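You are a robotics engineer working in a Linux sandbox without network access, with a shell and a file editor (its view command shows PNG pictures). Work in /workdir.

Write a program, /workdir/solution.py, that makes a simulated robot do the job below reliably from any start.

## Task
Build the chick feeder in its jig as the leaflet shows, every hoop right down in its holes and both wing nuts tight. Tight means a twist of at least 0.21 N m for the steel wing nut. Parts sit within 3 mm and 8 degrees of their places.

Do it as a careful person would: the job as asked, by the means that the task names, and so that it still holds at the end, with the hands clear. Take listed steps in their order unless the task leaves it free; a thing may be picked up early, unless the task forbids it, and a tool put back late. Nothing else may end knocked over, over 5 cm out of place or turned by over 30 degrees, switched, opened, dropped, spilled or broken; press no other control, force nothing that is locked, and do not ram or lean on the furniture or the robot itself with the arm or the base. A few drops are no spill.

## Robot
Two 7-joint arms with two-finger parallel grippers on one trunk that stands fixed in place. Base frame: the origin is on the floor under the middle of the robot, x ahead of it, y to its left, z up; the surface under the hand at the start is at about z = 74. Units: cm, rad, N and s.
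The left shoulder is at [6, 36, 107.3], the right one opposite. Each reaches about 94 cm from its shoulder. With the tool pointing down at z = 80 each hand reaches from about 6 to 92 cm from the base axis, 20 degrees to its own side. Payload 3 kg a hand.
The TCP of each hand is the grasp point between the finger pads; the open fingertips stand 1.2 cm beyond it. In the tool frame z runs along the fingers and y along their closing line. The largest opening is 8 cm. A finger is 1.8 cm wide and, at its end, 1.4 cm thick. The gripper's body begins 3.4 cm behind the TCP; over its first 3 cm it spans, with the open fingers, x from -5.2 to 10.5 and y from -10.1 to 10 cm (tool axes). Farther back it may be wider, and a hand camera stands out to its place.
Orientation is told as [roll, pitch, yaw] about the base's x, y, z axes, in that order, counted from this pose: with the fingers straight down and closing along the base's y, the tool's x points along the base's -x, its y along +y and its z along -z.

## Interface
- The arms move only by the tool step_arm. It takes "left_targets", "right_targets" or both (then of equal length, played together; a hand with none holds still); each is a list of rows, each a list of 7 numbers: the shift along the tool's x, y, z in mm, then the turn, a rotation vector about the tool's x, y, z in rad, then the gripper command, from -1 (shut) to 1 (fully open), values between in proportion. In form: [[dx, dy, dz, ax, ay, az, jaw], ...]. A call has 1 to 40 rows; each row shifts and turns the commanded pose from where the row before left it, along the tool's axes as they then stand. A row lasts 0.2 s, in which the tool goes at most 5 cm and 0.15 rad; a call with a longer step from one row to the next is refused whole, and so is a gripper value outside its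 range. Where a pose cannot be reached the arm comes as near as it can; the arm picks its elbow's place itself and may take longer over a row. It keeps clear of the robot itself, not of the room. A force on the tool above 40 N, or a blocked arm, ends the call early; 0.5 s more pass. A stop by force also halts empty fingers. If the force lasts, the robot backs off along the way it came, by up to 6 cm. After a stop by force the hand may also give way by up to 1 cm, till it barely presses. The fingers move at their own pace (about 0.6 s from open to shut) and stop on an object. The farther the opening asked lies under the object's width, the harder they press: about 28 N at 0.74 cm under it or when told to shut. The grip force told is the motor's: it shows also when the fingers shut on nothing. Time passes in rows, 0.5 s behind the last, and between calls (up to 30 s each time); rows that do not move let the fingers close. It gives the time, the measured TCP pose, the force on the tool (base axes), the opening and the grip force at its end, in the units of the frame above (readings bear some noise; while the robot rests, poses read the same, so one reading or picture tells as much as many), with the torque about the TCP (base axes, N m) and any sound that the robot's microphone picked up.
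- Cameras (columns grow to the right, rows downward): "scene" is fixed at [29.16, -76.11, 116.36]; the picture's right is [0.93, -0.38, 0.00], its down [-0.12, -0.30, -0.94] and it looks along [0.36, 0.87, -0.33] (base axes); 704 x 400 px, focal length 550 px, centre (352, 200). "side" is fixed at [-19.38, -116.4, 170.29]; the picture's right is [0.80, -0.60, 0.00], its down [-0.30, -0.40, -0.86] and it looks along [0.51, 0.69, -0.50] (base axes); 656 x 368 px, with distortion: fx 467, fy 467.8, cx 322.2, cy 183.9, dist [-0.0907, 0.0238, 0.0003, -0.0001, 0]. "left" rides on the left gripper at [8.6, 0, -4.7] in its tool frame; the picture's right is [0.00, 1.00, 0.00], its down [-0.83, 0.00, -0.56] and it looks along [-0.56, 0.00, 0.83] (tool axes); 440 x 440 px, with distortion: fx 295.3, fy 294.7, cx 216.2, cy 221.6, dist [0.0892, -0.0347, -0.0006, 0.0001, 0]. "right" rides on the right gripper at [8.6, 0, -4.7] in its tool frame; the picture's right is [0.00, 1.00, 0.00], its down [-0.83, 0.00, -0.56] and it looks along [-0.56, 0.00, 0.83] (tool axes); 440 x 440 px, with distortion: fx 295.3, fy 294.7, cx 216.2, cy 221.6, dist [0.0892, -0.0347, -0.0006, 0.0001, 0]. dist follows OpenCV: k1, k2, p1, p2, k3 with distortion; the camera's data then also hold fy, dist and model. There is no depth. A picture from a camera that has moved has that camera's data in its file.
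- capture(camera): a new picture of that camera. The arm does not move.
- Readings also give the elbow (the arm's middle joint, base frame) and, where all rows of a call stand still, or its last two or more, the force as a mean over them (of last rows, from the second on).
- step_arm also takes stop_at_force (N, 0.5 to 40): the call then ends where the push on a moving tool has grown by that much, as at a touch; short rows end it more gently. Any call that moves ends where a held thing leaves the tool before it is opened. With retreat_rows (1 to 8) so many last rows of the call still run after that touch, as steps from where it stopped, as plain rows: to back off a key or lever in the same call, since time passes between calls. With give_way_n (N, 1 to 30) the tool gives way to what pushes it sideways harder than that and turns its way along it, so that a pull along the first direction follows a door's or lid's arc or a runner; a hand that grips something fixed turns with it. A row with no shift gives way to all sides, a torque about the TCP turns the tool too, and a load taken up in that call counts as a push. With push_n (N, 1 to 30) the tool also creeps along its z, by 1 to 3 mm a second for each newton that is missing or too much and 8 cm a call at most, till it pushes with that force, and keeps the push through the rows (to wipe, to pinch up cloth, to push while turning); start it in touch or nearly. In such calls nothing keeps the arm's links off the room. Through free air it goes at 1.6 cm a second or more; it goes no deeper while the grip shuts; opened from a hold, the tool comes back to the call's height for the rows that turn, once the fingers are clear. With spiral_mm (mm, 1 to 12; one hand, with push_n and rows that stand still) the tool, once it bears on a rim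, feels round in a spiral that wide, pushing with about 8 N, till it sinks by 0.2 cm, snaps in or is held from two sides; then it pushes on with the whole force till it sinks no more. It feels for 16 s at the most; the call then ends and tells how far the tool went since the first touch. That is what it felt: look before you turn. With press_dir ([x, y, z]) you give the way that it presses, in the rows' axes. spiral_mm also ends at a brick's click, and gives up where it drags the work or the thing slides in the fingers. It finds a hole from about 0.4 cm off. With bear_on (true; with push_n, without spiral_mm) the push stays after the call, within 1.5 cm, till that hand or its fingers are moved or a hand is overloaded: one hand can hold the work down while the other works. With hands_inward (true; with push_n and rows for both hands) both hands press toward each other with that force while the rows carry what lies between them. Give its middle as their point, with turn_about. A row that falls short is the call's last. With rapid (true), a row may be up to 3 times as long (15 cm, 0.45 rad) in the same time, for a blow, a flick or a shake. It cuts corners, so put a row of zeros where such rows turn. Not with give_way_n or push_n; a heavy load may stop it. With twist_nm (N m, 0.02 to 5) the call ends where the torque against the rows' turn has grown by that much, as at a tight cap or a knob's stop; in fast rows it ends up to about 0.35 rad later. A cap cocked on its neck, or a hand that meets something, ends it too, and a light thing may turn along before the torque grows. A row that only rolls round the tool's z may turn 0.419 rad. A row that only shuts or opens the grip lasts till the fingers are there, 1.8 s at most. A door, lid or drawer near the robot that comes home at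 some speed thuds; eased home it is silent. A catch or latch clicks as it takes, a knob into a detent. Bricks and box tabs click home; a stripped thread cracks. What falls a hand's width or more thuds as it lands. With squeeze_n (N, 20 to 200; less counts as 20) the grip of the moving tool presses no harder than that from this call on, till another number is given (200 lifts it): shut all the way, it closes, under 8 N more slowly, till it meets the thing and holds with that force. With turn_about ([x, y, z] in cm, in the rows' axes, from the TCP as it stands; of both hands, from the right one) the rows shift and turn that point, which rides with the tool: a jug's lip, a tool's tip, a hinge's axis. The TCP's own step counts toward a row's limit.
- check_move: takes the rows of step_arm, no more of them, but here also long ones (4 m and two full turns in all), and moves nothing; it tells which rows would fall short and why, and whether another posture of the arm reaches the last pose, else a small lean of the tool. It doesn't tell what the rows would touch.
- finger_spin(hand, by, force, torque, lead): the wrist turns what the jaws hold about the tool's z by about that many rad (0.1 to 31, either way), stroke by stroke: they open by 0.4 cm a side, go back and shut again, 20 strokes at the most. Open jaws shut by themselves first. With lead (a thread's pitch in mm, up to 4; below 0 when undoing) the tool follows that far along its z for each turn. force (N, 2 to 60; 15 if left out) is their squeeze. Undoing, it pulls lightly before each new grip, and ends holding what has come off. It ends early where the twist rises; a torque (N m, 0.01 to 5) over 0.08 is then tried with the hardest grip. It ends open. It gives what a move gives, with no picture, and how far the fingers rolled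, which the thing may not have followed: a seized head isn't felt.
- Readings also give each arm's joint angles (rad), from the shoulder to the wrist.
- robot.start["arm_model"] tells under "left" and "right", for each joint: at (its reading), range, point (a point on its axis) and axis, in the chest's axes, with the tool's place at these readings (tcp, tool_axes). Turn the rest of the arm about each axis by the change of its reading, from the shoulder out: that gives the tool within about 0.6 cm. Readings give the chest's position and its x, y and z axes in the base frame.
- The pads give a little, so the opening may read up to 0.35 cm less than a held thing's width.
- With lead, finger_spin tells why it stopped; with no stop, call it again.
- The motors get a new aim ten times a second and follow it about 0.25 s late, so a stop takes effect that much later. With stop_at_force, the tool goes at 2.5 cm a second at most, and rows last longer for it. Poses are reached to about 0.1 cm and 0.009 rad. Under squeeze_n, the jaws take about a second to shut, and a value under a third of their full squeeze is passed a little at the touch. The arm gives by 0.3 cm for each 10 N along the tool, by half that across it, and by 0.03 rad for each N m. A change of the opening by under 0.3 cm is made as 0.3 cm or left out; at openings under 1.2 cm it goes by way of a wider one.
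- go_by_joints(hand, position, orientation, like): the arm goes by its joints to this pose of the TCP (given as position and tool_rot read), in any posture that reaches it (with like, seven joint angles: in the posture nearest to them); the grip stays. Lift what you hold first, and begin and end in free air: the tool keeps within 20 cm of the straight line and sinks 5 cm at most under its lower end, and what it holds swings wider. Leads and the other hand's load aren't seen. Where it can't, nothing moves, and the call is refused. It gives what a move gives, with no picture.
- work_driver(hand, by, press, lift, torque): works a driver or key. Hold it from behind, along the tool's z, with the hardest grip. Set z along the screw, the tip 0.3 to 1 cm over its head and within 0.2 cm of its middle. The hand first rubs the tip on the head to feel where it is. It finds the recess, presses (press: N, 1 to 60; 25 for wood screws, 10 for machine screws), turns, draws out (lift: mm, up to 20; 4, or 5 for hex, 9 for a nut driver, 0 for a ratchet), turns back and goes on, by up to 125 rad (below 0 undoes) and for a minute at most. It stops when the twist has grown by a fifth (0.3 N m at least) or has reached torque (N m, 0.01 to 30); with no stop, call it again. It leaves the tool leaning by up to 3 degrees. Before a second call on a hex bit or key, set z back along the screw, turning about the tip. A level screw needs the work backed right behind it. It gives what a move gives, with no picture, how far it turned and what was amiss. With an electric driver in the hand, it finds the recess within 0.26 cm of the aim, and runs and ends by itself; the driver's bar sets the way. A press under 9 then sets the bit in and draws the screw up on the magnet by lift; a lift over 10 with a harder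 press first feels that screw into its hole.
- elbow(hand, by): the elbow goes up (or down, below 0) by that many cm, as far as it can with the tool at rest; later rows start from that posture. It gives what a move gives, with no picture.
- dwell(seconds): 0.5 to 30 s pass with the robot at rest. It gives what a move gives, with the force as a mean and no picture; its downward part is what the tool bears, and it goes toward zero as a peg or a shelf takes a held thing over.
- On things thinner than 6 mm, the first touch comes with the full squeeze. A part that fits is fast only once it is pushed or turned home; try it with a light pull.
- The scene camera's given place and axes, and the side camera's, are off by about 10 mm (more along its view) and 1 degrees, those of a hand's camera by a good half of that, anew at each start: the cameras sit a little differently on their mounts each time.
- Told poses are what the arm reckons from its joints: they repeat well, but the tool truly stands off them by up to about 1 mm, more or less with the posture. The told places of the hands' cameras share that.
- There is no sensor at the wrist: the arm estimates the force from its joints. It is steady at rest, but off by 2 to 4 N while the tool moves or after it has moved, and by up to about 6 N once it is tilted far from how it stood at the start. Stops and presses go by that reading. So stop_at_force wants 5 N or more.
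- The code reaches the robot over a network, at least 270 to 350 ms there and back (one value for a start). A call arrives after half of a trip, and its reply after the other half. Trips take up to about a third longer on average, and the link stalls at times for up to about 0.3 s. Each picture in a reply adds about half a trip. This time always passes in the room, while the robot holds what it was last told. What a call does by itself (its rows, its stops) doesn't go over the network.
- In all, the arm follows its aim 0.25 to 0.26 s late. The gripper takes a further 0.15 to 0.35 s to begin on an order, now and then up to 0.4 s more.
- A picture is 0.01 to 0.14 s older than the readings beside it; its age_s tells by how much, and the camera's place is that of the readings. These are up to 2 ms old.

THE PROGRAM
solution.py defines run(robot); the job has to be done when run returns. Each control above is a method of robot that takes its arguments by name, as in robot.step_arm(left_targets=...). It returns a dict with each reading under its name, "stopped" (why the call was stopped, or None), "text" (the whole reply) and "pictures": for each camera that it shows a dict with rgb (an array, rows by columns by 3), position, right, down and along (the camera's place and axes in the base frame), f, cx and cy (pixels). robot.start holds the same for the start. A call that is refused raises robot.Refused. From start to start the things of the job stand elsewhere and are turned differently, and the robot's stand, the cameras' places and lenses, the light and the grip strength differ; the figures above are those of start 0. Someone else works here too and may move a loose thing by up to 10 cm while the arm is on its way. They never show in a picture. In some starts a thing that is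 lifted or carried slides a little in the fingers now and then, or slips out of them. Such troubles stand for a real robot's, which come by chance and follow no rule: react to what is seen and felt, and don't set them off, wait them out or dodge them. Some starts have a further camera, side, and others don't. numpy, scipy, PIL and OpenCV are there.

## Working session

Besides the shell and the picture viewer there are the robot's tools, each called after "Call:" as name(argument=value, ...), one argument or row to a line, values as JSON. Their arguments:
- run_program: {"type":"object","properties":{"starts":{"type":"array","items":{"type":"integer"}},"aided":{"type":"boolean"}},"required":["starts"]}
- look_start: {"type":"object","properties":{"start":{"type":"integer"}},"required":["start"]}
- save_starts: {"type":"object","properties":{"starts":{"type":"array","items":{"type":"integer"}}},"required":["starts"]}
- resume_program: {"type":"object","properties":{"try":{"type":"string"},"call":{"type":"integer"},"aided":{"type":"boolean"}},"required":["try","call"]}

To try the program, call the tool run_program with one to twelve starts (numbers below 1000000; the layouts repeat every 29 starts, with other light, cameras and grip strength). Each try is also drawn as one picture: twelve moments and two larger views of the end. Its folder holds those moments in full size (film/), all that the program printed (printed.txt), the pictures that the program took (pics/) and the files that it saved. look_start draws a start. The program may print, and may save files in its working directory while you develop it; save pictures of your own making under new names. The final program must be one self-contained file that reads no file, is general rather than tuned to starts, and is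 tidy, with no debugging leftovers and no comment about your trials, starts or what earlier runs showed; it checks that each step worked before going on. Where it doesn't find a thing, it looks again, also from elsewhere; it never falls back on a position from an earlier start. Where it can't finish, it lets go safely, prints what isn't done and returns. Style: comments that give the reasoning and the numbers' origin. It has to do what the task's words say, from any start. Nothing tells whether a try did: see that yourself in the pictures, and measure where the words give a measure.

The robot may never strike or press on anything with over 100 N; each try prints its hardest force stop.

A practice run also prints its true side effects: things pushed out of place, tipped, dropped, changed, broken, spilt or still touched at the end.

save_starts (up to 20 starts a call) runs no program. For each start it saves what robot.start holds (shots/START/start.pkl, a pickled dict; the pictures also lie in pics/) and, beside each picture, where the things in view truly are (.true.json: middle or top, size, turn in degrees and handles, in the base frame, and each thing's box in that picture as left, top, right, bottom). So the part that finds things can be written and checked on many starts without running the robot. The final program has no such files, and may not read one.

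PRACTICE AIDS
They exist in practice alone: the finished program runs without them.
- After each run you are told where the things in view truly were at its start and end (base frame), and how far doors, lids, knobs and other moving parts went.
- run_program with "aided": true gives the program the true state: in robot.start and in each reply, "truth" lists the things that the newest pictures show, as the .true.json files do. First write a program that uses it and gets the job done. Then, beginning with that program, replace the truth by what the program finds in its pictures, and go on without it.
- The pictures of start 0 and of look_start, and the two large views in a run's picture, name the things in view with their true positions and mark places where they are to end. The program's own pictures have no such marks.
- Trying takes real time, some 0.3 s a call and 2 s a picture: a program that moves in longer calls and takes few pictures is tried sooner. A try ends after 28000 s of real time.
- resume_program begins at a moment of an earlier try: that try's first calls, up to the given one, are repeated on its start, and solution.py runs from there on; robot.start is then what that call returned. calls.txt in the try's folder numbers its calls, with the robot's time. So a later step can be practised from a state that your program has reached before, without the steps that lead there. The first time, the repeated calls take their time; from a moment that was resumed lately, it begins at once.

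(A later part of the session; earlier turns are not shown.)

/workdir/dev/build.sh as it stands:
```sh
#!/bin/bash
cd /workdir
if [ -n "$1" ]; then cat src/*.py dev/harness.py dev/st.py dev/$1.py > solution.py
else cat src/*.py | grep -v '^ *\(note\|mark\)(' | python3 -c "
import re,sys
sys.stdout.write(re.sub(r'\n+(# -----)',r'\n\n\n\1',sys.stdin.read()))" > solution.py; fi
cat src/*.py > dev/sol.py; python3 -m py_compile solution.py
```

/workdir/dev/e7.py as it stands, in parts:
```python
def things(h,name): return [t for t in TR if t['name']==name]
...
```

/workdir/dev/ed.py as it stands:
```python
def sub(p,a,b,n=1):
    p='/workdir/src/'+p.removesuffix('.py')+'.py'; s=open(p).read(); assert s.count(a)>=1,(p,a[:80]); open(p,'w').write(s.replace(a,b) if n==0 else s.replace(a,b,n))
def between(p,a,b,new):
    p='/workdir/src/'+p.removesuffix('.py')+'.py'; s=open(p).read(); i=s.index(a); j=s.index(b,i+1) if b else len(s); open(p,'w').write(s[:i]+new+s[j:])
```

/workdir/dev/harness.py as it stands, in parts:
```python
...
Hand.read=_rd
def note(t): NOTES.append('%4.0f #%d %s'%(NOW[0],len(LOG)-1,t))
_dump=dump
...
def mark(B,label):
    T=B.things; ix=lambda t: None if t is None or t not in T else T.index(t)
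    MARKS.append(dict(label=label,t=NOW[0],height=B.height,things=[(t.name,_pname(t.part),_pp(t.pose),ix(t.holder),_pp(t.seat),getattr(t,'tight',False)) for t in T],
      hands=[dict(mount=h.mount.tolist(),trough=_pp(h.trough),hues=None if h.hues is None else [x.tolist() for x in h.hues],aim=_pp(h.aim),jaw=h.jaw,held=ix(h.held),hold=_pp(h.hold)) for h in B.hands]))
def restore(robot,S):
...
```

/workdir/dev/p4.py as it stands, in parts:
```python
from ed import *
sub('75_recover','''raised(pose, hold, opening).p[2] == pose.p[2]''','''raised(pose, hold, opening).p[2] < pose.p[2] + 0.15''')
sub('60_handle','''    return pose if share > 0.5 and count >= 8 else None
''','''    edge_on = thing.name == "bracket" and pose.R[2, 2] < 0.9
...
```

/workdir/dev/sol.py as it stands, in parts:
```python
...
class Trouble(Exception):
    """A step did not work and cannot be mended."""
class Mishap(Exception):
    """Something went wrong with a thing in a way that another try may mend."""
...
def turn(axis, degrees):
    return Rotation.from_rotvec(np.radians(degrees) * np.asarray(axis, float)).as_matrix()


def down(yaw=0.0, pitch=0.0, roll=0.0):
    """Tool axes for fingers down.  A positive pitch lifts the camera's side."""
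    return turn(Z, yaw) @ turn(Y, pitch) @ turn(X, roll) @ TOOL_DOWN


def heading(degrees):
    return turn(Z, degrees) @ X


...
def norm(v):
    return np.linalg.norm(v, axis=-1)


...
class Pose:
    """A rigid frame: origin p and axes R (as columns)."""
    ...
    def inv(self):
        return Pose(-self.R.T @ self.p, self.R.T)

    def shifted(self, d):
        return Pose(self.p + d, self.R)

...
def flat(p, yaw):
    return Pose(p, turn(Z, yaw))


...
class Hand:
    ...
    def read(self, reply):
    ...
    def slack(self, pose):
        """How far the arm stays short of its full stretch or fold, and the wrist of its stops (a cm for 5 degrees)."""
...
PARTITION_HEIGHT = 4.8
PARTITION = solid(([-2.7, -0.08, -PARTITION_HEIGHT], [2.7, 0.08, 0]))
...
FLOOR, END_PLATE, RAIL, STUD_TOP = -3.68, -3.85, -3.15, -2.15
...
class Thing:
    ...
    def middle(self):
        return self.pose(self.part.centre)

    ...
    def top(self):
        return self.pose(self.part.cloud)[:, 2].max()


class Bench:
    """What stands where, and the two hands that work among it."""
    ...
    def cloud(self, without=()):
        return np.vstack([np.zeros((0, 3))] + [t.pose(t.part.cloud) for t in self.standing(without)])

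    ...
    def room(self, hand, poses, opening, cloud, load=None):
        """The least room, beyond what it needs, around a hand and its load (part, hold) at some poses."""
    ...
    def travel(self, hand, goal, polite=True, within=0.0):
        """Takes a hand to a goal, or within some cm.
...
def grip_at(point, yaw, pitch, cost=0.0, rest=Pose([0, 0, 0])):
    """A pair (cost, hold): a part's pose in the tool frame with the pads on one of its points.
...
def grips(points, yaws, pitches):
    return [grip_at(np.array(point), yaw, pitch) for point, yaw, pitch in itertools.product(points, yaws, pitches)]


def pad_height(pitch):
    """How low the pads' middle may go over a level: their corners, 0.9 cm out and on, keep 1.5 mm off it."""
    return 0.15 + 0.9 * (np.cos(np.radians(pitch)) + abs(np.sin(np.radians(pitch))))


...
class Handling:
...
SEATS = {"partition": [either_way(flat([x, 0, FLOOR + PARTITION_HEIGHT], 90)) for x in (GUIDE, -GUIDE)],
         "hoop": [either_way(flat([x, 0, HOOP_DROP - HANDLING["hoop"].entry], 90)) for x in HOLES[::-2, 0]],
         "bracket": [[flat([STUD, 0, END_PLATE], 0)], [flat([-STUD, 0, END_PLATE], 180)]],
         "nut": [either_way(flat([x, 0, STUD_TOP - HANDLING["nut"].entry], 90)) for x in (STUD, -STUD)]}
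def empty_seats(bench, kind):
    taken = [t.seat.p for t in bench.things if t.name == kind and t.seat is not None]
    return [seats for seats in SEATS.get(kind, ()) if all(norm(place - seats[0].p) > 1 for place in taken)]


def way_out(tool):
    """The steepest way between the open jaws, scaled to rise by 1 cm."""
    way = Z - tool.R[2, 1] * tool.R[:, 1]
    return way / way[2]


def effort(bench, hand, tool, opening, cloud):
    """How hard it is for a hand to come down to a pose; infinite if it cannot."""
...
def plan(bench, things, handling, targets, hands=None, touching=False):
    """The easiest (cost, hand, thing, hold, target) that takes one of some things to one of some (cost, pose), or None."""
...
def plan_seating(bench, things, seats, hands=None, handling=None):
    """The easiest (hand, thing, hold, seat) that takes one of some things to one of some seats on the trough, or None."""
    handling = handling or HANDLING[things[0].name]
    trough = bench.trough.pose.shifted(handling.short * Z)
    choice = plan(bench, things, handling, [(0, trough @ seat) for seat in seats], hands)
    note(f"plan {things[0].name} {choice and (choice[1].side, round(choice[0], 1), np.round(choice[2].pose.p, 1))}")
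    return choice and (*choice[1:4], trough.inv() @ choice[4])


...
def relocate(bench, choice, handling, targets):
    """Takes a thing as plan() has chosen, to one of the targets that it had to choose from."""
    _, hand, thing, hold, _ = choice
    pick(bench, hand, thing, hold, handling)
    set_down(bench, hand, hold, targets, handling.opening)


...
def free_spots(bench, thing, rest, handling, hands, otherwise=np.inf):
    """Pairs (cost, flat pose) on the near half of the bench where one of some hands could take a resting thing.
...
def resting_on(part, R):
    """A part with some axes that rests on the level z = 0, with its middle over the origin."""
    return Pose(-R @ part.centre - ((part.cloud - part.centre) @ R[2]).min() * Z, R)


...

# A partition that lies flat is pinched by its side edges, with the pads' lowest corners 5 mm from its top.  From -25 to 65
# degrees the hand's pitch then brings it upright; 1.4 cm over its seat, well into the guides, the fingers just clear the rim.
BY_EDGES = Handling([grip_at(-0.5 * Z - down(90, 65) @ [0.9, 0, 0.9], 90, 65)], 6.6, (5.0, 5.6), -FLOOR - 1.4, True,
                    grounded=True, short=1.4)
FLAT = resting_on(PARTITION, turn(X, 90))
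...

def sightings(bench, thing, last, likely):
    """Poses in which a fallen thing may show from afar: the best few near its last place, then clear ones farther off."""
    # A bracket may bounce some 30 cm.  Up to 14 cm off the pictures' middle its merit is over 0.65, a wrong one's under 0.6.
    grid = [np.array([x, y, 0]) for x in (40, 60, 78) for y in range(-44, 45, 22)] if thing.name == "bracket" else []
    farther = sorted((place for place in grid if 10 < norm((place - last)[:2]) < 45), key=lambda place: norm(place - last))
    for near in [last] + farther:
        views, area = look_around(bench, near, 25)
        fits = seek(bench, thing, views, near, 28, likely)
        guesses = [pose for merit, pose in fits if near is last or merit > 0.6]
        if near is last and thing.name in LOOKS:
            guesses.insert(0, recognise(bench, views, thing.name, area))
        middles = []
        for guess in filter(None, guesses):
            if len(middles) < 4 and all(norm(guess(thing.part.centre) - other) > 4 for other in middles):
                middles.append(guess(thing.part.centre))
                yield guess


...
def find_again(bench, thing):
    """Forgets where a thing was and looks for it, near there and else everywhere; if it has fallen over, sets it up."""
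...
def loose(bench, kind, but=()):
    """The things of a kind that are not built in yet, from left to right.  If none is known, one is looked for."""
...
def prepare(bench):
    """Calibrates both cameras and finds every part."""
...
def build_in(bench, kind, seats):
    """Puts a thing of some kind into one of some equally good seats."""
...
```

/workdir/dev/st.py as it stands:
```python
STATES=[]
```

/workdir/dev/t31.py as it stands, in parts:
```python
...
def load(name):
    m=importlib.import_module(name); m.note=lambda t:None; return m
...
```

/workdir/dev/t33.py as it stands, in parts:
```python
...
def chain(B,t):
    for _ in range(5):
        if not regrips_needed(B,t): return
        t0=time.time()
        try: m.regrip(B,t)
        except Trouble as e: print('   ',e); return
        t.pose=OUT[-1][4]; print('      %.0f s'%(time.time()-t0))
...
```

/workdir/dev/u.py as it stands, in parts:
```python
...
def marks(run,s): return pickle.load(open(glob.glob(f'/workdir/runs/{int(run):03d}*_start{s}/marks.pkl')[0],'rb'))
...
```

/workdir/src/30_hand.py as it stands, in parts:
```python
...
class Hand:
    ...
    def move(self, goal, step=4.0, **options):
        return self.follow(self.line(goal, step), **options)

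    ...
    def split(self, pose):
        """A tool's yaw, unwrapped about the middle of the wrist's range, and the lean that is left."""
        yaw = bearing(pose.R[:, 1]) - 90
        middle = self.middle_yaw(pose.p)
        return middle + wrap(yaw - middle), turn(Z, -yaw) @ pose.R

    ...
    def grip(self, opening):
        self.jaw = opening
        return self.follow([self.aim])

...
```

```bash
cd /workdir && cat > dev/e33.py <<'E'
# partitions let fall flat on the bench, then built in
OUT=[]; RNG=[None]; LEFT=[0]
_insert=insert
def dev_insert(B,h,seat,handling):
    t=h.held
    if LEFT[0]<1: return _insert(B,h,seat,handling)
    LEFT[0]-=1; rng=RNG[0]=RNG[0] or np.random.default_rng(int(abs(B.left.mount[0]*1e7))); cloud=B.cloud()
    for _ in range(2000):
        p=np.array([rng.uniform(40,62),h.sign*rng.uniform(-8,35),B.height+5.5])
        goal=Pose(p,down(rng.uniform(-90,90),0,rng.choice([-20,20])))
        if norm((cloud-p)[:,:2]).min()>8 and effort(B,h,goal,6,cloud)<3: break
    B.travel(h,goal); h.held=None; t.pose=h.pose@h.hold; h.grip(6.0); h.move(h.aim.shifted(7*Z)); OUT.append('|')
    raise Mishap(t,'was let fall')
def main(robot):
    global insert,print
    insert=dev_insert; p=print; print=lambda *a:note('P '+' '.join(map(str,a)))
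    try:
        if robot.start['time_s']>1:
            S=min(STATES,key=lambda S:abs(S['t']-robot.start['time_s'])); B=restore(robot,S); n=0
        else:
            B=Bench(robot); prepare(B); n=1
        for seats in empty_seats(B,'partition'):
            LEFT[0]=n; n=1
            for _ in range(4):
                mark(B,'step')
                try: build_in(B,'partition',seats); OUT.append('ok'); break
                except Mishap as m:
                    note('MISHAP %s'%m)
                    if 'let fall' not in str(m): OUT.append('(%s)'%' '.join(str(m).split()[2:6]))
                    find_again(B,m.thing); OUT.append('%s z%.1f'%(np.round(m.thing.middle[:2]),m.thing.middle[2]-B.height))
            else: break
    except Exception as e:
        note(__import__('traceback').format_exc()); OUT.append('TROUBLE %s'%e)
    finally: p(' '.join(OUT),NOW[0])
E
sleep 120; cat /tmp/c3_*.txt
```

```text
2 t532 [-16.   -2.4  -3. ] 17.5/None(960/595) 14.8/14.8(1104/677)
3 t629 [-15.6   2.4  -3. ] 15.2/None(960/605) 15.2/16.6(1104/689)
3 t838 [-14.8   3.1  -3.1] None/None(960/704) None/None(1104/814) 17.0/17.0(460/452)
4 t577 [-17.2   2.5  -2.9] None/None(960/617) None/None(1104/703) 16.1/None(460/437) 6.6/6.6(644/515)
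6 t515 [-17.3   3.3  -3.2] None/None(960/725) None/None(1104/953) None/None(92/82) 8.4/8.4(736/391)
6 t585 [-16.3   3.2  -3.2] None/None(960/732) None/None(1104/841) None/None(92/92) 9.3/10.1(736/393)
8 t661 [-18.4  -3.5  -3.3] 12.0/12.0(960/908)
8 t767 [-19.2  -3.5  -2.9] 7.6/7.6(960/960)
```

```bash
cd /workdir && sleep 45; cat /tmp/c3_*.txt; pkill -f cover3.py; echo "STATES=[]" > dev/st.py; bash dev/build.sh e33 && echo built
```

```text
2 t532 [-16.   -2.4  -3. ] 17.5/None(960/595) 14.8/14.8(1104/677)
3 t629 [-15.6   2.4  -3. ] 15.2/None(960/605) 15.2/16.6(1104/689)
3 t838 [-14.8   3.1  -3.1] None/None(960/704) None/None(1104/814) 17.0/17.0(460/452)
4 t577 [-17.2   2.5  -2.9] None/None(960/617) None/None(1104/703) 16.1/None(460/437) 6.6/6.6(644/515)
4 t652 [-16.1   4.5  -3.1] 10.0/10.0(960/960)
6 t515 [-17.3   3.3  -3.2] None/None(960/725) None/None(1104/953) None/None(92/82) 8.4/8.4(736/391)
6 t585 [-16.3   3.2  -3.2] None/None(960/732) None/None(1104/841) None/None(92/92) 9.3/10.1(736/393)
8 t661 [-18.4  -3.5  -3.3] 12.0/12.0(960/908)
8 t767 [-19.2  -3.5  -2.9] 7.6/7.6(960/960)
8 t877 [-17.3   2.8  -3.2] None/None(960/627) None/None(1104/715) None/None(460/376) 11.2/13.4(644/465)
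built
```

Call:
run_program(
  starts=[0,1,2,3],
  aided=true,
)

```text
start 0: the program ran to its end; ended at 362 s after 176 calls; force stops 0; side effects: none; picture: runs/066_start0/film.png
truly, at the start (base frame, cm): trough partition middle [52.9, 24.0, 77.2], turned -100.0 degrees; trough partition middle [52.2, 20.1, 77.2], turned -100.0 degrees; wire hoop middle [82.2, 28.4, 77.5], turned -91.0 degrees; wire hoop middle [82.1, 25.1, 77.5], turned -91.0 degrees; wire hoop middle [82.0, 21.9, 77.5], turned -91.0 degrees; wire hoop middle [82.0, 18.7, 77.5], turned -91.0 degrees; wire hoop middle [81.9, 15.5, 77.5], turned -91.0 degrees; wire hoop middle [81.8, 12.4, 77.5], turned -91.0 degrees; wire hoop middle [81.8, 9.1, 77.5], turned -91.0 degrees; wire hoop middle [81.7, 6.0, 77.5], turned -91.0 degrees; fork bracket middle [48.6, -26.8, 80.2], turned 18.0 degrees; fork bracket middle [61.9, -33.5, 80.2], turned -109.0 degrees; red spinner bar middle [82.6, -13.4, 74.8], turned -93.0 degrees; steel wing nut middle [72.2, -2.3, 75.0], turned -84.0 degrees; steel wing nut middle [71.8, -13.7, 74.7], turned 79.0 degrees; partition block middle [52.6, 22.1, 75.0], turned -100.0 degrees
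truly, at the end (base frame, cm): trough partition middle [43.8, -6.2, 74.1], turned 14.0 degrees; trough partition middle [64.1, 3.6, 78.1], turned -90.0 degrees; wire hoop middle [82.2, 28.4, 77.5], turned -91.0 degrees; wire hoop middle [82.1, 25.1, 77.5], turned -91.0 degrees; wire hoop middle [82.0, 21.9, 77.5], turned -91.0 degrees; wire hoop middle [82.0, 18.7, 77.5], turned -91.0 degrees; wire hoop middle [81.9, 15.5, 77.5], turned -91.0 degrees; wire hoop middle [81.8, 12.4, 77.5], turned -91.0 degrees; wire hoop middle [81.8, 9.1, 77.5], turned -91.0 degrees; wire hoop middle [81.7, 6.0, 77.5], turned -91.0 degrees; fork bracket middle [48.6, -26.8, 80.2], turned 18.0 degrees; fork bracket middle [61.9, -33.5, 80.2], turned -109.0 degrees; red spinner bar middle [82.6, -13.4, 74.8], turned -93.0 degrees; steel wing nut middle [71.8, -13.7, 74.7], turned 79.0 degrees; feeder trough middle [64.0, -2.0, 77.3], turned -90.0 degrees; partition block middle [52.6, 22.1, 75.0], turned -100.0 degrees
| [44. -6.] z0.1 ok (is out of the) [44. -6.] z0.1 (is out of the) [44. -6.] z0.1 (is out of the) [44. -6.] z0.1 (is out of the) [44. -6.] z0.1 361.3

start 1: the program ran to its end; ended at 331 s after 168 calls; force stops 0; side effects: none; picture: runs/066_start1/film.png
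truly, at the start (base frame, cm): trough partition middle [51.3, 15.6, 77.2], turned -100.0 degrees; trough partition middle [50.6, 11.7, 77.2], turned -100.0 degrees; wire hoop middle [75.8, 7.0, 77.5], turned -89.0 degrees; wire hoop middle [75.8, 3.7, 77.5], turned -89.0 degrees; wire hoop middle [75.9, 0.5, 77.5], turned -89.0 degrees; wire hoop middle [76.0, -2.7, 77.5], turned -89.0 degrees; wire hoop middle [76.1, -5.9, 77.5], turned -89.0 degrees; wire hoop middle [76.2, -9.0, 77.5], turned -89.0 degrees; wire hoop middle [76.2, -12.3, 77.5], turned -89.0 degrees; wire hoop middle [76.3, -15.4, 77.5], turned -89.0 degrees; fork bracket middle [51.3, -38.7, 80.2], turned -86.0 degrees; fork bracket middle [62.4, -48.1, 80.2], turned -7.0 degrees; red spinner bar middle [84.1, -35.3, 74.8], turned 14.0 degrees; steel wing nut middle [67.3, -11.5, 74.7], turned 170.0 degrees; steel wing nut middle [71.4, -22.2, 74.7], turned 14.0 degrees; partition block middle [50.9, 13.7, 75.0], turned -100.0 degrees
truly, at the end (base frame, cm): trough partition middle [54.9, 33.0, 74.1], turned 172.0 degrees; trough partition middle [59.1, -6.3, 78.1], turned -90.0 degrees; wire hoop middle [75.8, 7.0, 77.5], turned -89.0 degrees; wire hoop middle [75.8, 3.7, 77.5], turned -89.0 degrees; wire hoop middle [75.9, 0.5, 77.5], turned -89.0 degrees; wire hoop middle [76.0, -2.7, 77.5], turned -89.0 degrees; wire hoop middle [76.1, -5.9, 77.5], turned -89.0 degrees; wire hoop middle [76.2, -9.0, 77.5], turned -89.0 degrees; wire hoop middle [76.2, -12.3, 77.5], turned -89.0 degrees; wire hoop middle [76.3, -15.4, 77.5], turned -89.0 degrees; fork bracket middle [51.3, -38.7, 80.2], turned -86.0 degrees; fork bracket middle [62.4, -48.1, 80.2], turned -7.0 degrees; red spinner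 bar middle [84.1, -35.3, 74.8], turned 14.0 degrees; steel wing nut middle [67.3, -11.5, 74.7], turned 170.0 degrees; steel wing nut middle [71.4, -22.2, 74.7], turned 14.0 degrees; partition block middle [50.9, 13.6, 75.0], turned -101.0 degrees
| [55. 33.] z-0.2 ok (is out of the) [55. 33.] z-0.2 (is out of the) [55. 33.] z-0.1 (is out of the) [55. 33.] z-0.1 (is out of the) [55. 33.] z-0.2 330.5

start 2: the program ran to its end; ended at 335 s after 167 calls; force stops 0; side effects: none; picture: runs/066_start2/film.png
truly, at the start (base frame, cm): trough partition middle [58.3, 29.9, 77.2], turned -89.0 degrees; trough partition middle [58.3, 25.9, 77.2], turned -89.0 degrees; wire hoop middle [73.5, 24.0, 77.5], turned -95.0 degrees; wire hoop middle [73.3, 20.7, 77.5], turned -95.0 degrees; wire hoop middle [73.0, 17.5, 77.5], turned -95.0 degrees; wire hoop middle [72.7, 14.3, 77.5], turned -95.0 degrees; wire hoop middle [72.5, 11.1, 77.5], turned -95.0 degrees; wire hoop middle [72.2, 8.1, 77.5], turned -95.0 degrees; wire hoop middle [72.0, 4.8, 77.5], turned -95.0 degrees; wire hoop middle [71.7, 1.7, 77.5], turned -95.0 degrees; fork bracket middle [38.2, -25.6, 80.2], turned 153.0 degrees; fork bracket middle [44.3, -12.5, 80.2], turned 135.0 degrees; red spinner bar middle [77.6, -15.9, 74.8], turned 89.0 degrees; steel wing nut middle [68.3, -7.5, 74.7], turned -33.0 degrees; steel wing nut middle [71.9, -15.5, 75.0], turned -129.0 degrees; feeder trough middle [59.0, -2.0, 77.3], turned -90.0 degrees
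truly, at the end (base frame, cm): trough partition middle [39.5, 27.0, 74.1], turned -109.0 degrees; trough partition middle [59.1, 3.7, 78.1], turned -90.0 degrees; wire hoop middle [73.5, 24.0, 77.5], turned -95.0 degrees; wire hoop middle [73.3, 20.7, 77.5], turned -95.0 degrees; wire hoop middle [73.0, 17.5, 77.5], turned -95.0 degrees; wire hoop middle [72.7, 14.3, 77.5], turned -95.0 degrees; wire hoop middle [72.5, 11.1, 77.5], turned -95.0 degrees; wire hoop middle [72.2, 8.1, 77.5], turned -95.0 degrees; wire hoop middle [72.0, 4.8, 77.5], turned -95.0 degrees; wire hoop middle [71.7, 1.7, 77.5], turned -95.0 degrees; fork bracket middle [38.2, -25.6, 80.2], turned 153.0 degrees; fork bracket middle [44.3, -12.5, 80.2], turned 135.0 degrees; red spinner bar middle [77.6, -15.9, 74.8], turned 89.0 degrees; steel wing nut middle [68.3, -7.5, 74.7], turned -33.0 degrees; steel wing nut middle [71.9, -15.5, 75.0], turned -129.0 degrees; partition block middle [58.3, 27.9, 75.0], turned -89.0 degrees
| [39. 27.] z0.0 ok (is out of the) [39. 27.] z0.0 (is out of the) [39. 27.] z0.0 (is out of the) [39. 27.] z0.0 (is out of the) [39. 27.] z0.0 334.0

start 3: the program ran to its end; ended at 406 s after 211 calls; force stops 0; side effects: none; picture: runs/066_start3/film.png
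truly, at the start (base frame, cm): trough partition middle [64.1, 24.0, 77.2], turned -113.0 degrees; trough partition middle [62.5, 20.3, 77.2], turned -113.0 degrees; wire hoop middle [80.1, 24.4, 77.5], turned -100.0 degrees; wire hoop middle [79.5, 21.1, 77.5], turned -100.0 degrees; wire hoop middle [79.0, 18.0, 77.5], turned -100.0 degrees; wire hoop middle [78.4, 14.8, 77.5], turned -100.0 degrees; wire hoop middle [77.8, 11.7, 77.5], turned -100.0 degrees; wire hoop middle [77.3, 8.6, 77.5], turned -100.0 degrees; wire hoop middle [76.7, 5.4, 77.5], turned -100.0 degrees; wire hoop middle [76.1, 2.3, 77.5], turned -100.0 degrees; fork bracket middle [74.8, -9.2, 80.2], turned -75.0 degrees; fork bracket middle [46.8, -8.6, 80.2], turned -168.0 degrees; red spinner bar middle [64.8, -33.0, 74.8], turned -4.0 degrees; steel wing nut middle [71.9, -19.2, 74.7], turned 57.0 degrees; steel wing nut middle [81.8, -26.7, 74.7], turned -88.0 degrees; feeder trough middle [64.0, -7.0, 77.3], turned -90.0 degrees
truly, at the end (base frame, cm): trough partition middle [64.1, -1.3, 78.1], turned -90.0 degrees; trough partition middle [64.0, -12.6, 78.1], turned 90.0 degrees; wire hoop middle [80.1, 24.4, 77.5], turned -100.0 degrees; wire hoop middle [79.5, 21.1, 77.5], turned -100.0 degrees; wire hoop middle [79.0, 18.0, 77.5], turned -100.0 degrees; wire hoop middle [78.4, 14.8, 77.5], turned -100.0 degrees; wire hoop middle [77.8, 11.7, 77.5], turned -100.0 degrees; wire hoop middle [77.3, 8.6, 77.5], turned -100.0 degrees; wire hoop middle [76.7, 5.4, 77.5], turned -100.0 degrees; wire hoop middle [76.1, 2.3, 77.5], turned -100.0 degrees; fork bracket middle [74.8, -9.2, 80.2], turned -75.0 degrees; fork bracket middle [46.8, -8.6, 80.2], turned -168.0 degrees; red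 spinner bar middle [64.8, -33.0, 74.8], turned -4.0 degrees; steel wing nut middle [71.9, -19.2, 74.7], turned 57.0 degrees; steel wing nut middle [81.8, -26.7, 74.7], turned -88.0 degrees; feeder trough middle [64.0, -7.0, 77.3], turned -90.0 degrees
| [39. 25.] z0.1 ok (is not where it) [43. 19.] z0.1 | [ 44. -29.] z0.1 ok 405.2
```

```bash
cd /workdir; grep -v "^.*plan partition None" runs/066_start3/notes.txt | tail -62 | cut -c1-200; echo; grep -c "plan partition None" runs/066_start[012]/notes.txt; grep -v "plan partition None" runs/066_start0/notes.txt | tail -12 | cut -c1-200
```

```text
 202 #45 plan partition ('right', np.float64(19.0), array([ 45. , -25.6,  74.1]))
 202 #45 plan partition ('right', np.float64(19.8), array([ 41.7, -43.7,  74.1]))
 202 #45 plan partition ('right', np.float64(18.8), array([ 55.6, -42. ,  74.1]))
 202 #45 plan partition ('right', np.float64(19.2), array([ 48.3, -40.3,  74.1]))
 202 #45 plan partition ('right', np.float64(19.8), array([ 46.7, -43.7,  74.1]))
 202 #45 plan partition ('right', np.float64(17.6), array([50. , 11.6, 74.1]))
 202 #45 plan partition ('right', np.float64(19.3), array([ 48.3, -43.7,  74.1]))
 202 #45 plan partition ('right', np.float64(20.0), array([ 43.3, -43.7,  74.1]))
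 202 #45 plan partition ('right', np.float64(20.2), array([ 48.3, -22.7,  74.1]))
 202 #45 plan partition ('right', np.float64(19.3), array([ 56.3, -43.7,  74.1]))
 202 #45 plan partition ('right', np.float64(20.8), array([ 42.4, -35. ,  74.1]))
 202 #45 plan partition ('right', np.float64(19.9), array([ 51.7, -43.7,  74.1]))
 202 #45 plan partition ('right', np.float64(19.7), array([ 43.3, -33.3,  74.1]))
 202 #45 plan partition ('right', np.float64(20.0), array([ 59.7, -43.7,  74.1]))
 202 #45 plan partition ('right', np.float64(21.2), array([ 47.6, -21. ,  74.1]))
 202 #45 plan partition ('right', np.float64(21.5), array([ 50. , -23.4,  74.1]))
 202 #45 plan partition ('right', np.float64(20.5), array([ 43.3, -36.7,  74.1]))
 202 #45 plan partition ('right', np.float64(24.0), array([ 40. , -44.4,  74.1]))
 202 #45 plan partition ('right', np.float64(24.3), array([ 38.3, -43.7,  74.1]))
 202 #45 plan partition ('right', np.float64(24.1), array([ 45. , -44.4,  74.1]))
 202 #45 plan partition ('right', np.float64(23.1), array([ 47.4, -35. ,  74.1]))
 202 #45 plan partition ('right', np.float64(24.1), array([ 50. , -44.4,  74.1]))
 202 #45 plan partition ('right', np.float64(24.2), array([ 58. , -44.4,  74.1]))
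 215 #47 refit partition 0.97 100 moved [ 0.01 -0.02  0.01] 0.3
 221 #48 refit partition 0.80 71 moved [ 0.04  0.03 -0.04] 0.9
 224 #48 STOP stopped in row 8 (left hand): the force on the tool changed by as much as was asked; the commanded pose now li [38.69 24.53 75.26] F[ 1.5 -0.8 -1.2]
 224 #48 ground -0.06 [ 1.5 -0.8 -1.2]
 226 #48 grip 5.35
 228 #48 set down 0 of 26
 241 #48 plan partition ('right', np.float64(17.3), array([40. , 11.6, 74.3]))
 256 #50 refit partition 0.25 106 moved [ 0.09 -0.12 -0.01] 1.9
 256 #50 MISHAP the partition is not where it was
 273 #54 seek [(np.float64(0.99), 43, 19, 74), (np.float64(0.99), 43, 19, 74), (np.float64(0.99), 43, 19, 74), (np.float64(0.99), 43, 19, 74)]
 291 #57 seek [(np.float64(0.99), 43, 19, 74), (np.float64(0.99), 43, 19, 74), (np.float64(0.99), 43, 19, 74), (np.float64(0.99), 43, 19, 74)]
 291 #57 fallen partition 0.99 (array([43.2, 19.2, 74.1]), array([-0.01,  1.  ,  0.  ])) [([43.2, 19.3, 74.1], 95.0, 90)]
 291 #57 plan partition ('right', np.float64(21.5), array([43.2, 16.8, 74.1]))
 303 #59 refit partition 0.82 106 moved [-0.04  0.07 -0.01] 1.6
 308 #60 refit partition 0.79 78 moved [-0.01 -0.    0.01] 0.1
 310 #60 STOP stopped in row 8 (right hand): the force on the tool changed by as much as was asked; the commanded pose now l [43.18 17.7  75.52] F[ 0.7 -0.6  0.8]
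 310 #60 ground -0.05 [ 0.7 -0.6  0.8]
 312 #60 grip 5.35
 325 #60 MISHAP the partition was let fall
 337 #64 seek [(np.float64(0.99), 44, -29, 74), (np.float64(0.99), 44, -29, 74), (np.float64(0.99), 44, -29, 74), (np.float64(0.99), 44, -29, 74)]
 354 #67 seek [(np.float64(0.99), 44, -29, 74), (np.float64(0.99), 44, -29, 74), (np.float64(0.99), 44, -29, 74), (np.float64(0.99), 44, -29, 74)]
 354 #67 fallen partition 0.99 (array([ 43.7, -29.3,  74.1]), array([ 0., -1.,  0.])) [([43.7, -29.2, 74.1], -70.0, 90)]
 354 #67 plan partition ('right', np.float64(17.7), array([ 44.5, -31.5,  74.1]))
 362 #69 refit partition 0.97 106 moved [-0.03 -0.05 -0.05] 0.2
 367 #70 refit partition 0.96 82 moved [-0.    0.01 -0.03] 0.3
 370 #70 STOP stopped in row 10 (right hand): the force on the tool changed by as much as was asked; the commanded pose now  [ 44.18 -30.86  75.47] F[ 0.1 -1.4  1.1]
 370 #70 ground -0.04 [ 0.1 -1.4  1.1]
 372 #70 grip 5.35
 389 #72 trough left [-0.05 -0.04  0.02] -0.08
 389 #72 trough right [-0.04  0.01 -0.01] 0.17
 389 #72 hold partition 0.84 [ 0.    0.06 -0.21] [-0.2  0.  -0.2]
 391 #74 trough left [-0.01 -0.    0.01] -0.00
 391 #74 trough right [ 0.02  0.01 -0.01] -0.00
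 391 #74 hold partition 0.84 [-0.01 -0.03 -0.  ] [-0.1  0.1 -0.1]
 397 #74 probe [0. 0. 0.] False 0.48 F [-0.6 -2.1 -0.4]
 400 #74 home False -0.26 F [ 0.  -1.9 -0.5]
 405 #76 trough left [-0.01  0.    0.01] 0.00
 405 #76 trough right [-0.    0.03  0.02] -0.03
 405 #76 inspect partition 0.75 [-0.01  0.06  0.02] [ 0.3 -0.3 -0. ] [([64.0, -12.6, 78.1], 90.0, 0)]

runs/066_start0/notes.txt:540
runs/066_start1/notes.txt:480
runs/066_start2/notes.txt:436
 251 #52 MISHAP the partition is out of the hands' reach
 268 #56 seek [(np.float64(0.98), 44, -6, 74), (np.float64(0.98), 44, -6, 74), (np.float64(0.98), 44, -6, 74), (np.float64(0.98), 44, -6, 74)]
 285 #59 seek [(np.float64(0.98), 44, -6, 74), (np.float64(0.98), 44, -6, 74), (np.float64(0.98), 44, -6, 74), (np.float64(0.98), 44, -6, 74)]
 285 #59 fallen partition 0.98 (array([43.7, -6.3, 74.1]), array([-0.01, -1.  ,  0.  ])) [([43.8, -6.2, 74.1], 14.0, 90)]
 285 #59 MISHAP the partition is out of the hands' reach
 301 #63 seek [(np.float64(0.98), 44, -6, 74), (np.float64(0.98), 44, -6, 74), (np.float64(0.98), 44, -6, 74), (np.float64(0.98), 44, -6, 74)]
 318 #66 seek [(np.float64(0.98), 44, -6, 74), (np.float64(0.98), 44, -6, 74), (np.float64(0.98), 44, -6, 74), (np.float64(0.98), 44, -6, 74)]
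 318 #66 fallen partition 0.98 (array([43.7, -6.3, 74.1]), array([-0.01, -1.  ,  0.01])) [([43.8, -6.2, 74.1], 14.0, 90)]
 318 #66 MISHAP the partition is out of the hands' reach
 344 #70 seek [(np.float64(0.99), 44, -6, 74), (np.float64(0.99), 44, -6, 74), (np.float64(0.99), 44, -6, 74), (np.float64(0.99), 44, -6, 74)]
 361 #73 seek [(np.float64(0.98), 44, -6, 74), (np.float64(0.98), 44, -6, 74), (np.float64(0.98), 44, -6, 74), (np.float64(0.98), 44, -6, 74)]
 361 #73 fallen partition 0.98 (array([43.7, -6.3, 74.1]), array([0.01, 1.  , 0.01])) [([43.8, -6.2, 74.1], 14.0, 90)]
```

```bash
cd /workdir && cat > dev/cover4.py <<'E'
import sys,pickle,time,numpy as np
exec(open('/workdir/dev/sol.py').read()+open('/workdir/dev/harness.py').read())
class R:
    start={s+k:v for s in('left','right') for k,v in (('_tool_rot',[0,0,0]),('_position',[50,0,100]),('_joint angles',[0]*7),('_ft_force',[0]*3),('_moment',[0]*3),('_opening',8))}
    start['time_s']=0
for s in range(4):
    M=pickle.load(open(f'/workdir/runs/066_start{s}/marks.pkl','rb')); B=restore(R,M[-1])
    t=loose(B,'partition')[0]; cloud=B.cloud([t]); print(s,B.trough.pose.p,B.trough.pose.yaw)
    hold=BY_EDGES.grips[0][1]
    for seats in SEATS['partition']:
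      for seat in seats:
        for h in B.hands:
            tool=B.trough.pose.shifted(1.4*Z)@seat@hold.inv()
            print('  ',seat.p[0],h.side[0],np.round(tool.R[:,2],2),'slack %.1f %.1f room %.2f eff %.1f'%(h.slack(tool),h.slack(tool.shifted(7*Z)),B.room(h,[tool.shifted(r*way_out(tool)) for r in (0,2,5)],6.6,cloud),effort(B,h,tool,6.6,cloud)))
E
python3 dev/cover4.py
```

```text
0 [64.108 -1.948 79.282] 90.06102835371728
   5.6 l [-0.    0.91 -0.42] slack -1.1 -0.2 room 0.25 eff inf
   5.6 r [-0.    0.91 -0.42] slack -1.7 -1.7 room 0.25 eff inf
   5.6 l [ 0.   -0.91 -0.42] slack -0.6 -0.6 room 0.10 eff inf
   5.6 r [ 0.   -0.91 -0.42] slack -6.3 -5.5 room 0.10 eff inf
   -5.6 l [-0.    0.91 -0.42] slack -9.3 -8.5 room -5.00 eff inf
   -5.6 r [-0.    0.91 -0.42] slack 0.0 0.0 room -5.00 eff inf
   -5.6 l [ 0.   -0.91 -0.42] slack -2.2 -2.2 room -0.60 eff inf
   -5.6 r [ 0.   -0.91 -0.42] slack 1.6 2.6 room -0.60 eff inf
1 [ 59.022 -11.921  79.308] 90.49658065555104
   5.6 l [-0.01  0.91 -0.42] slack -5.3 -4.5 room -1.78 eff inf
   5.6 r [-0.01  0.91 -0.42] slack -0.5 -0.5 room -1.78 eff inf
   5.6 l [ 0.01 -0.91 -0.42] slack -2.6 -2.6 room 0.10 eff inf
   5.6 r [ 0.01 -0.91 -0.42] slack 4.5 5.5 room 0.10 eff 3.0
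   -5.6 l [-0.01  0.91 -0.42] slack -14.4 -13.7 room -2.10 eff inf
   -5.6 r [-0.01  0.91 -0.42] slack 1.5 1.5 room -2.10 eff inf
   -5.6 l [ 0.01 -0.91 -0.42] slack -4.0 -4.0 room -0.60 eff inf
   -5.6 r [ 0.01 -0.91 -0.42] slack 11.9 13.1 room -0.60 eff inf
2 [59.133 -1.988 79.234] 90.05105935196318
   5.6 l [-0.    0.91 -0.42] slack 2.2 3.2 room 0.25 eff 3.8
   5.6 r [-0.    0.91 -0.42] slack -2.1 -2.1 room -1.03 eff inf
   5.6 l [ 0.   -0.91 -0.42] slack -1.1 -1.1 room 0.10 eff inf
   5.6 r [ 0.   -0.91 -0.42] slack -3.2 -2.3 room 0.10 eff inf
   -5.6 l [-0.    0.91 -0.42] slack -6.3 -5.5 room 0.10 eff inf
   -5.6 r [-0.    0.91 -0.42] slack -0.4 -0.4 room 0.10 eff inf
   -5.6 l [ 0.   -0.91 -0.42] slack -2.7 -2.7 room -0.60 eff inf
   -5.6 r [ 0.   -0.91 -0.42] slack 5.1 6.1 room -0.60 eff inf
3 [64.052 -6.986 79.362] 90.12960672206178
   5.6 l [-0.    0.91 -0.42] slack -4.7 -3.8 room -1.78 eff inf
   5.6 r [-0.    0.91 -0.42] slack -0.9 -0.9 room -1.78 eff inf
   5.6 l [ 0.   -0.91 -0.42] slack -1.4 -1.4 room 0.10 eff inf
   5.6 r [ 0.   -0.91 -0.42] slack -2.6 -1.7 room 0.10 eff inf
   -5.6 l [-0.    0.91 -0.42] slack -13.2 -12.4 room 0.10 eff inf
   -5.6 r [-0.    0.91 -0.42] slack 0.9 0.9 room 0.10 eff 7.9
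   -5.6 l [ 0.   -0.91 -0.42] slack -2.8 -2.8 room -1.76 eff inf
   -5.6 r [ 0.   -0.91 -0.42] slack 4.9 6.0 room -1.76 eff inf
```

```bash
cd /workdir && cat > dev/cover4.py <<'E'
import sys,pickle,time,numpy as np
exec(open('/workdir/dev/sol.py').read()+open('/workdir/dev/harness.py').read())
class R:
    start={s+k:v for s in('left','right') for k,v in (('_tool_rot',[0,0,0]),('_position',[50,0,100]),('_joint angles',[0]*7),('_ft_force',[0]*3),('_moment',[0]*3),('_opening',8))}
    start['time_s']=0
for s in range(4):
    M=pickle.load(open(f'/workdir/runs/066_start{s}/marks.pkl','rb')); B=restore(R,M[-1])
    t=loose(B,'partition')[0]; cloud=B.cloud([t]); print(s,B.trough.pose.p,B.trough.pose.yaw)
    for p in (-42,-47,-52):
      hold=grip_at(-0.5*Z-down(90,p)@[-0.9,0,0.9],90,p)[1]
      for seats in SEATS['partition']:
        o=[]
        for seat in seats:
          for h in B.hands:
            tool=B.trough.pose.shifted(1.4*Z)@seat@hold.inv()
            o.append('%s s%.1f r%.2f e%.1f'%(h.side[0],min(h.slack(tool),h.slack(tool.shifted(7*Z))),B.room(h,[tool.shifted(r*way_out(tool)) for r in (0,2,5)],6.6,cloud),effort(B,h,tool,6.6,cloud)))
        print('  ',p,seat.p[0],' | '.join(o))
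      H=Handling([(0,hold)],6.6,())
      print('     spots',[len(free_spots(B,t,F,H,[h])) for F in (FLAT,resting_on(PARTITION,turn(X,-90))) for h in B.hands])
E
python3 dev/cover4.py
```

```text
0 [64.108 -1.948 79.282] 90.06102835371728
   -42 5.6 l s7.7 r1.37 e0.6 | r s-2.0 r1.37 einf | l s-1.1 r0.95 einf | r s7.5 r0.95 e0.6
   -42 -5.6 l s7.6 r-1.20 einf | r s-0.4 r-1.20 einf | l s-3.5 r1.37 einf | r s7.9 r1.37 e0.6
     spots [0, 0, 57, 32]
   -47 5.6 l s6.6 r0.39 e1.7 | r s-2.0 r0.39 einf | l s-1.1 r0.78 einf | r s6.4 r0.78 e0.7
   -47 -5.6 l s6.5 r-1.64 einf | r s-0.4 r-1.64 einf | l s-4.9 r0.39 einf | r s7.0 r0.39 e1.7
     spots [0, 0, 66, 34]
   -52 5.6 l s5.5 r-0.21 e5.0 | r s-3.3 r-0.21 einf | l s-1.1 r-0.04 einf | r s5.2 r-0.04 e3.9
   -52 -5.6 l s5.2 r-1.90 einf | r s-0.4 r-1.90 einf | l s-6.2 r-0.21 einf | r s5.9 r-0.21 e5.0
     spots [0, 0, 79, 44]
1 [ 59.022 -11.921  79.308] 90.49658065555104
   -42 5.6 l s6.1 r1.37 e0.6 | r s-1.0 r1.37 einf | l s-3.0 r0.95 einf | r s6.5 r0.95 e0.6
   -42 -5.6 l s6.9 r-1.20 einf | r s1.0 r-1.20 einf | l s-8.1 r0.25 einf | r s7.8 r0.25 e2.3
     spots [0, 0, 73, 18]
   -47 5.6 l s4.9 r0.39 e1.7 | r s-1.0 r0.39 einf | l s-3.0 r0.78 einf | r s5.5 r0.78 e0.8
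   -47 -5.6 l s5.6 r-1.64 einf | r s1.0 r-1.64 einf | l s-9.5 r-1.17 einf | r s7.0 r-1.17 einf
     spots [0, 0, 79, 21]
   -52 5.6 l s3.6 r-0.21 e5.1 | r s-1.0 r-0.21 einf | l s-3.0 r-0.04 einf | r s4.4 r-0.04 e3.9
   -52 -5.6 l s4.3 r-1.90 einf | r s1.0 r-1.90 einf | l s-11.0 r-1.88 einf | r s6.2 r-1.88 einf
     spots [0, 0, 85, 24]
2 [59.133 -1.988 79.234] 90.05105935196318
   -42 5.6 l s6.3 r1.37 e0.6 | r s-2.5 r1.37 einf | l s-1.5 r0.95 einf | r s6.2 r0.95 e0.6
   -42 -5.6 l s6.2 r-1.20 einf | r s-0.9 r-1.20 einf | l s-3.1 r0.59 einf | r s6.5 r0.59 e1.1
     spots [0, 0, 50, 30]
   -47 5.6 l s5.2 r0.39 e1.7 | r s-2.5 r0.39 einf | l s-1.5 r0.78 einf | r s5.0 r0.78 e0.7
   -47 -5.6 l s5.0 r-1.64 einf | r s-0.9 r-1.64 einf | l s-3.1 r0.39 einf | r s5.5 r0.39 e1.7
     spots [0, 0, 57, 32]
   -52 5.6 l s4.0 r-0.21 e5.0 | r s-2.5 r-0.21 einf | l s-1.5 r-0.04 einf | r s3.8 r-0.04 e3.9
   -52 -5.6 l s3.8 r-1.90 einf | r s-0.9 r-1.90 einf | l s-3.1 r-0.21 einf | r s4.4 r-0.21 e5.0
     spots [0, 0, 61, 34]
3 [64.052 -6.986 79.362] 90.12960672206178
   -42 5.6 l s7.5 r1.37 e0.6 | r s-1.3 r1.37 einf | l s-1.8 r-1.66 einf | r s7.6 r-1.66 einf
   -42 -5.6 l s7.9 r-1.40 einf | r s0.4 r-1.40 einf | l s-7.2 r1.37 einf | r s8.4 r1.37 e0.6
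     spots [0, 0, 78, 37]
   -47 5.6 l s6.4 r0.39 e1.7 | r s-1.4 r0.39 einf | l s-1.8 r-1.77 einf | r s6.6 r-1.77 einf
   -47 -5.6 l s6.7 r-1.71 einf | r s0.4 r-1.71 einf | l s-8.6 r0.39 einf | r s7.5 r0.39 e1.7
     spots [0, 0, 83, 46]
   -52 5.6 l s5.2 r-0.21 e5.0 | r s-1.4 r-0.21 einf | l s-1.8 r-1.80 einf | r s5.4 r-1.80 einf
   -52 -5.6 l s5.4 r-1.90 einf | r s0.4 r-1.90 einf | l s-9.9 r-0.21 einf | r s6.6 r-0.21 e5.0
     spots [0, 0, 89, 53]
```

```bash
cd /workdir && awk '$1>222 && $1<257' runs/066_start3/trace.txt | cut -c1-170; python3 - <<'E'
import pickle,numpy as np
L=pickle.load(open('/workdir/runs/066_start3/log.pkl','rb'))
for i in (48,49,50,51): print(i,L[i]['t'],[(t['centre'],t['yaw'],t['tilt']) for t in L[i]['truth'] if 'partition' in t['name'] and 'block' not in t['name']])
E
```

```text
 223.6 l [38.69 24.53 75.26] [-0.3 -0.3 35.1] o6.37 F[ 1.5 -0.8 -1.2] M[0.01 0.01 0.1 ] press<take<pick<relocate
 225.7 l [38.7  24.53 75.26] [-0.4 -0.3 35.1] o5.35 F[ 1.6 -0.7 -1. ] M[0.02 0.01 0.1 ] grip<take<pick<relocate
 227.6 l [38.68 24.54 77.28] [-0.4 -0.3 35.1] o5.35 F[-0.4  1.1 -3.8] M[-0.2  -0.13 -0.15] move<pick<relocate<plan_pinch
 232.6 l [39.9  13.97 77.93] [ -0.3   0.1 -90. ] o5.35 F[ 1.3  2.5 -0.1] M[-0.26  0.14  0.04] travel<set_down<relocate<plan_pinch
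 233.6 l [39.97 14.02 76.42] [  0.1  -0.1 -90.3] o5.35 F[-0.2 -1.  -3.7] M[ 0.07 -0.16 -0.07] move<set_down<relocate<plan_pinch
 236.6 l [40.05 13.97 75.42] [  0.    0.  -90.2] o5.35 F[-1.5  1.7 -1.6] M[-0.2  -0.26  0.04] press<set_down<relocate<plan_pinch
 238.1 l [40.05 13.98 75.42] [  0.    0.  -90.2] o5.84 F[-1.5  1.7 -1.3] M[-0.2  -0.27  0.05] grip<let_go<set_down<relocate
 239.5 l [40.05 13.98 75.42] [  0.    0.  -90.2] o6.44 F[-1.6  1.6 -1.3] M[-0.2  -0.26  0.04] grip<let_go<set_down<relocate
 241.2 l [40.01 14.   77.44] [  0.    0.  -90.2] o6.44 F[ 0.8  1.1 -2.1] M[-0.15  0.11 -0.17] move<let_go<set_down<relocate
 244.8 l [ 40.    42.04 104.03] [-0.3  0.   0.1] o6.44 F[ 0.4 -1.1 -4.2] M[-0.06 -0.09 -0.03] travel<park<make_way<travel
 247.1 l [ 40.01  42.08 104.05] [-0.4 -0.2  0.3] o6.44 F[-0.6 -0.5  0. ] M[-0.06 -0.06  0.05] park<make_way<travel<take
 253.8 r [46.01 12.35 80.75] [ -0.2 -24.9  89.8] o6.57 F[ 0.8 -1.8 -0.5] M[0.26 0.09 0.16] travel<take<pick<build_in
 255.5 r [40.1  12.38 77.85] [ -0.3 -24.9  89.8] o6.57 F[-0.4 -1.5  0.2] M[0.14 0.02 0.12] travel<take<pick<build_in
48 220.6 [([64.1, -1.3, 78.1], -90.0, 0), ([38.7, 24.5, 74.1], 31.0, 90)]
49 253.8 [([64.1, -1.3, 78.1], -90.0, 0), ([40.0, 14.0, 74.1], 57.0, 90)]
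50 255.5 [([64.1, -1.3, 78.1], -90.0, 0), ([43.2, 19.3, 74.1], 95.0, 90)]
51 265.3 [([64.1, -1.3, 78.1], -90.0, 0), ([43.2, 19.3, 74.1], 95.0, 90)]
```

```bash
cd /workdir && python3 - <<'E'
import sys; sys.path.insert(0,'dev')
from ed import *
between('75_recover','# A partition that lies flat is pinched','def sightings(','''# A partition that lies flat is pinched by its side edges, with the pads' lowest corners 5 mm from its top.  The hand takes it
# pitched by up to 48 degrees, where the box on its back nears the bench, and pitches back by a right angle to bring it upright.
# It is let go 1.4 cm over its seat, well into the guides, as the open fingers are wider than the trough.
BY_EDGES = Handling([grip_at(-0.5 * Z - down(90, pitch) @ [-0.9, 0, 0.9], 90, pitch) for pitch in (-42, -47)],
                    6.6, (5.0, 5.6), -FLOOR - 1.4, True, grounded=True, short=1.4)
FLAT = resting_on(PARTITION, turn(X, -90))
BY_ANY_EDGES = Handling([grip_at(aside * heading(yaw) + (pad_height(pitch) - 0.07) * Z, yaw, pitch, abs(aside), FLAT)
                         for yaw, pitch, aside in itertools.product(range(0, 360, 90), (0, 15, -15), (0, 1.3, -1.3))],
                        6.4, (4.4, 5.6), grounded=True)


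def plan_pinch(bench, partition, seats):
    """As plan_seating(), for a partition that lies flat.  If need be, that is first moved to where there is room."""
    def seating(thing):
        return plan_seating(bench, [thing], seats, handling=BY_EDGES)

    if partition.pose.R[2, 1] > 0:       # its two faces are alike, and so are its top and bottom
        partition.pose = partition.pose @ flat([0, 0, 0], 180)
    if not seating(partition):
        partition.pose = partition.pose @ Pose([0, 0, -PARTITION_HEIGHT], turn(Y, 180))
    if not seating(partition):
        targets = [(cost, spot @ FLAT) for cost, spot in free_spots(bench, partition, FLAT, BY_EDGES, bench.hands)
                   if seating(Thing("partition", PARTITION, spot @ FLAT))]
        choice = plan(bench, [partition], BY_ANY_EDGES, targets)
        if choice:
            relocate(bench, choice, BY_ANY_EDGES, targets)
    return seating(partition)


''')
sub('60_handle','''    note(f"plan {things[0].name} {choice and''','''    note(things[0] in bench.things and f"plan {things[0].name} {choice and''')
E
sed -i 's/^def note(t): NOTES.append/def note(t): t and NOTES.append/' dev/harness.py
python3 - <<'E'
p='/workdir/dev/e33.py'; s=open(p).read()
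s=s.replace("for _ in range(4):","for _ in range(5):").replace("                    note('MISHAP %s'%m)\n","                    note('MISHAP %s'%m)\n                    if 'out of' in str(m) and 'reach' in str(m): raise Trouble('unreachable')\n")
open(p,'w').write(s)
E
bash dev/build.sh e33 && echo ok
```

```text
ok
```

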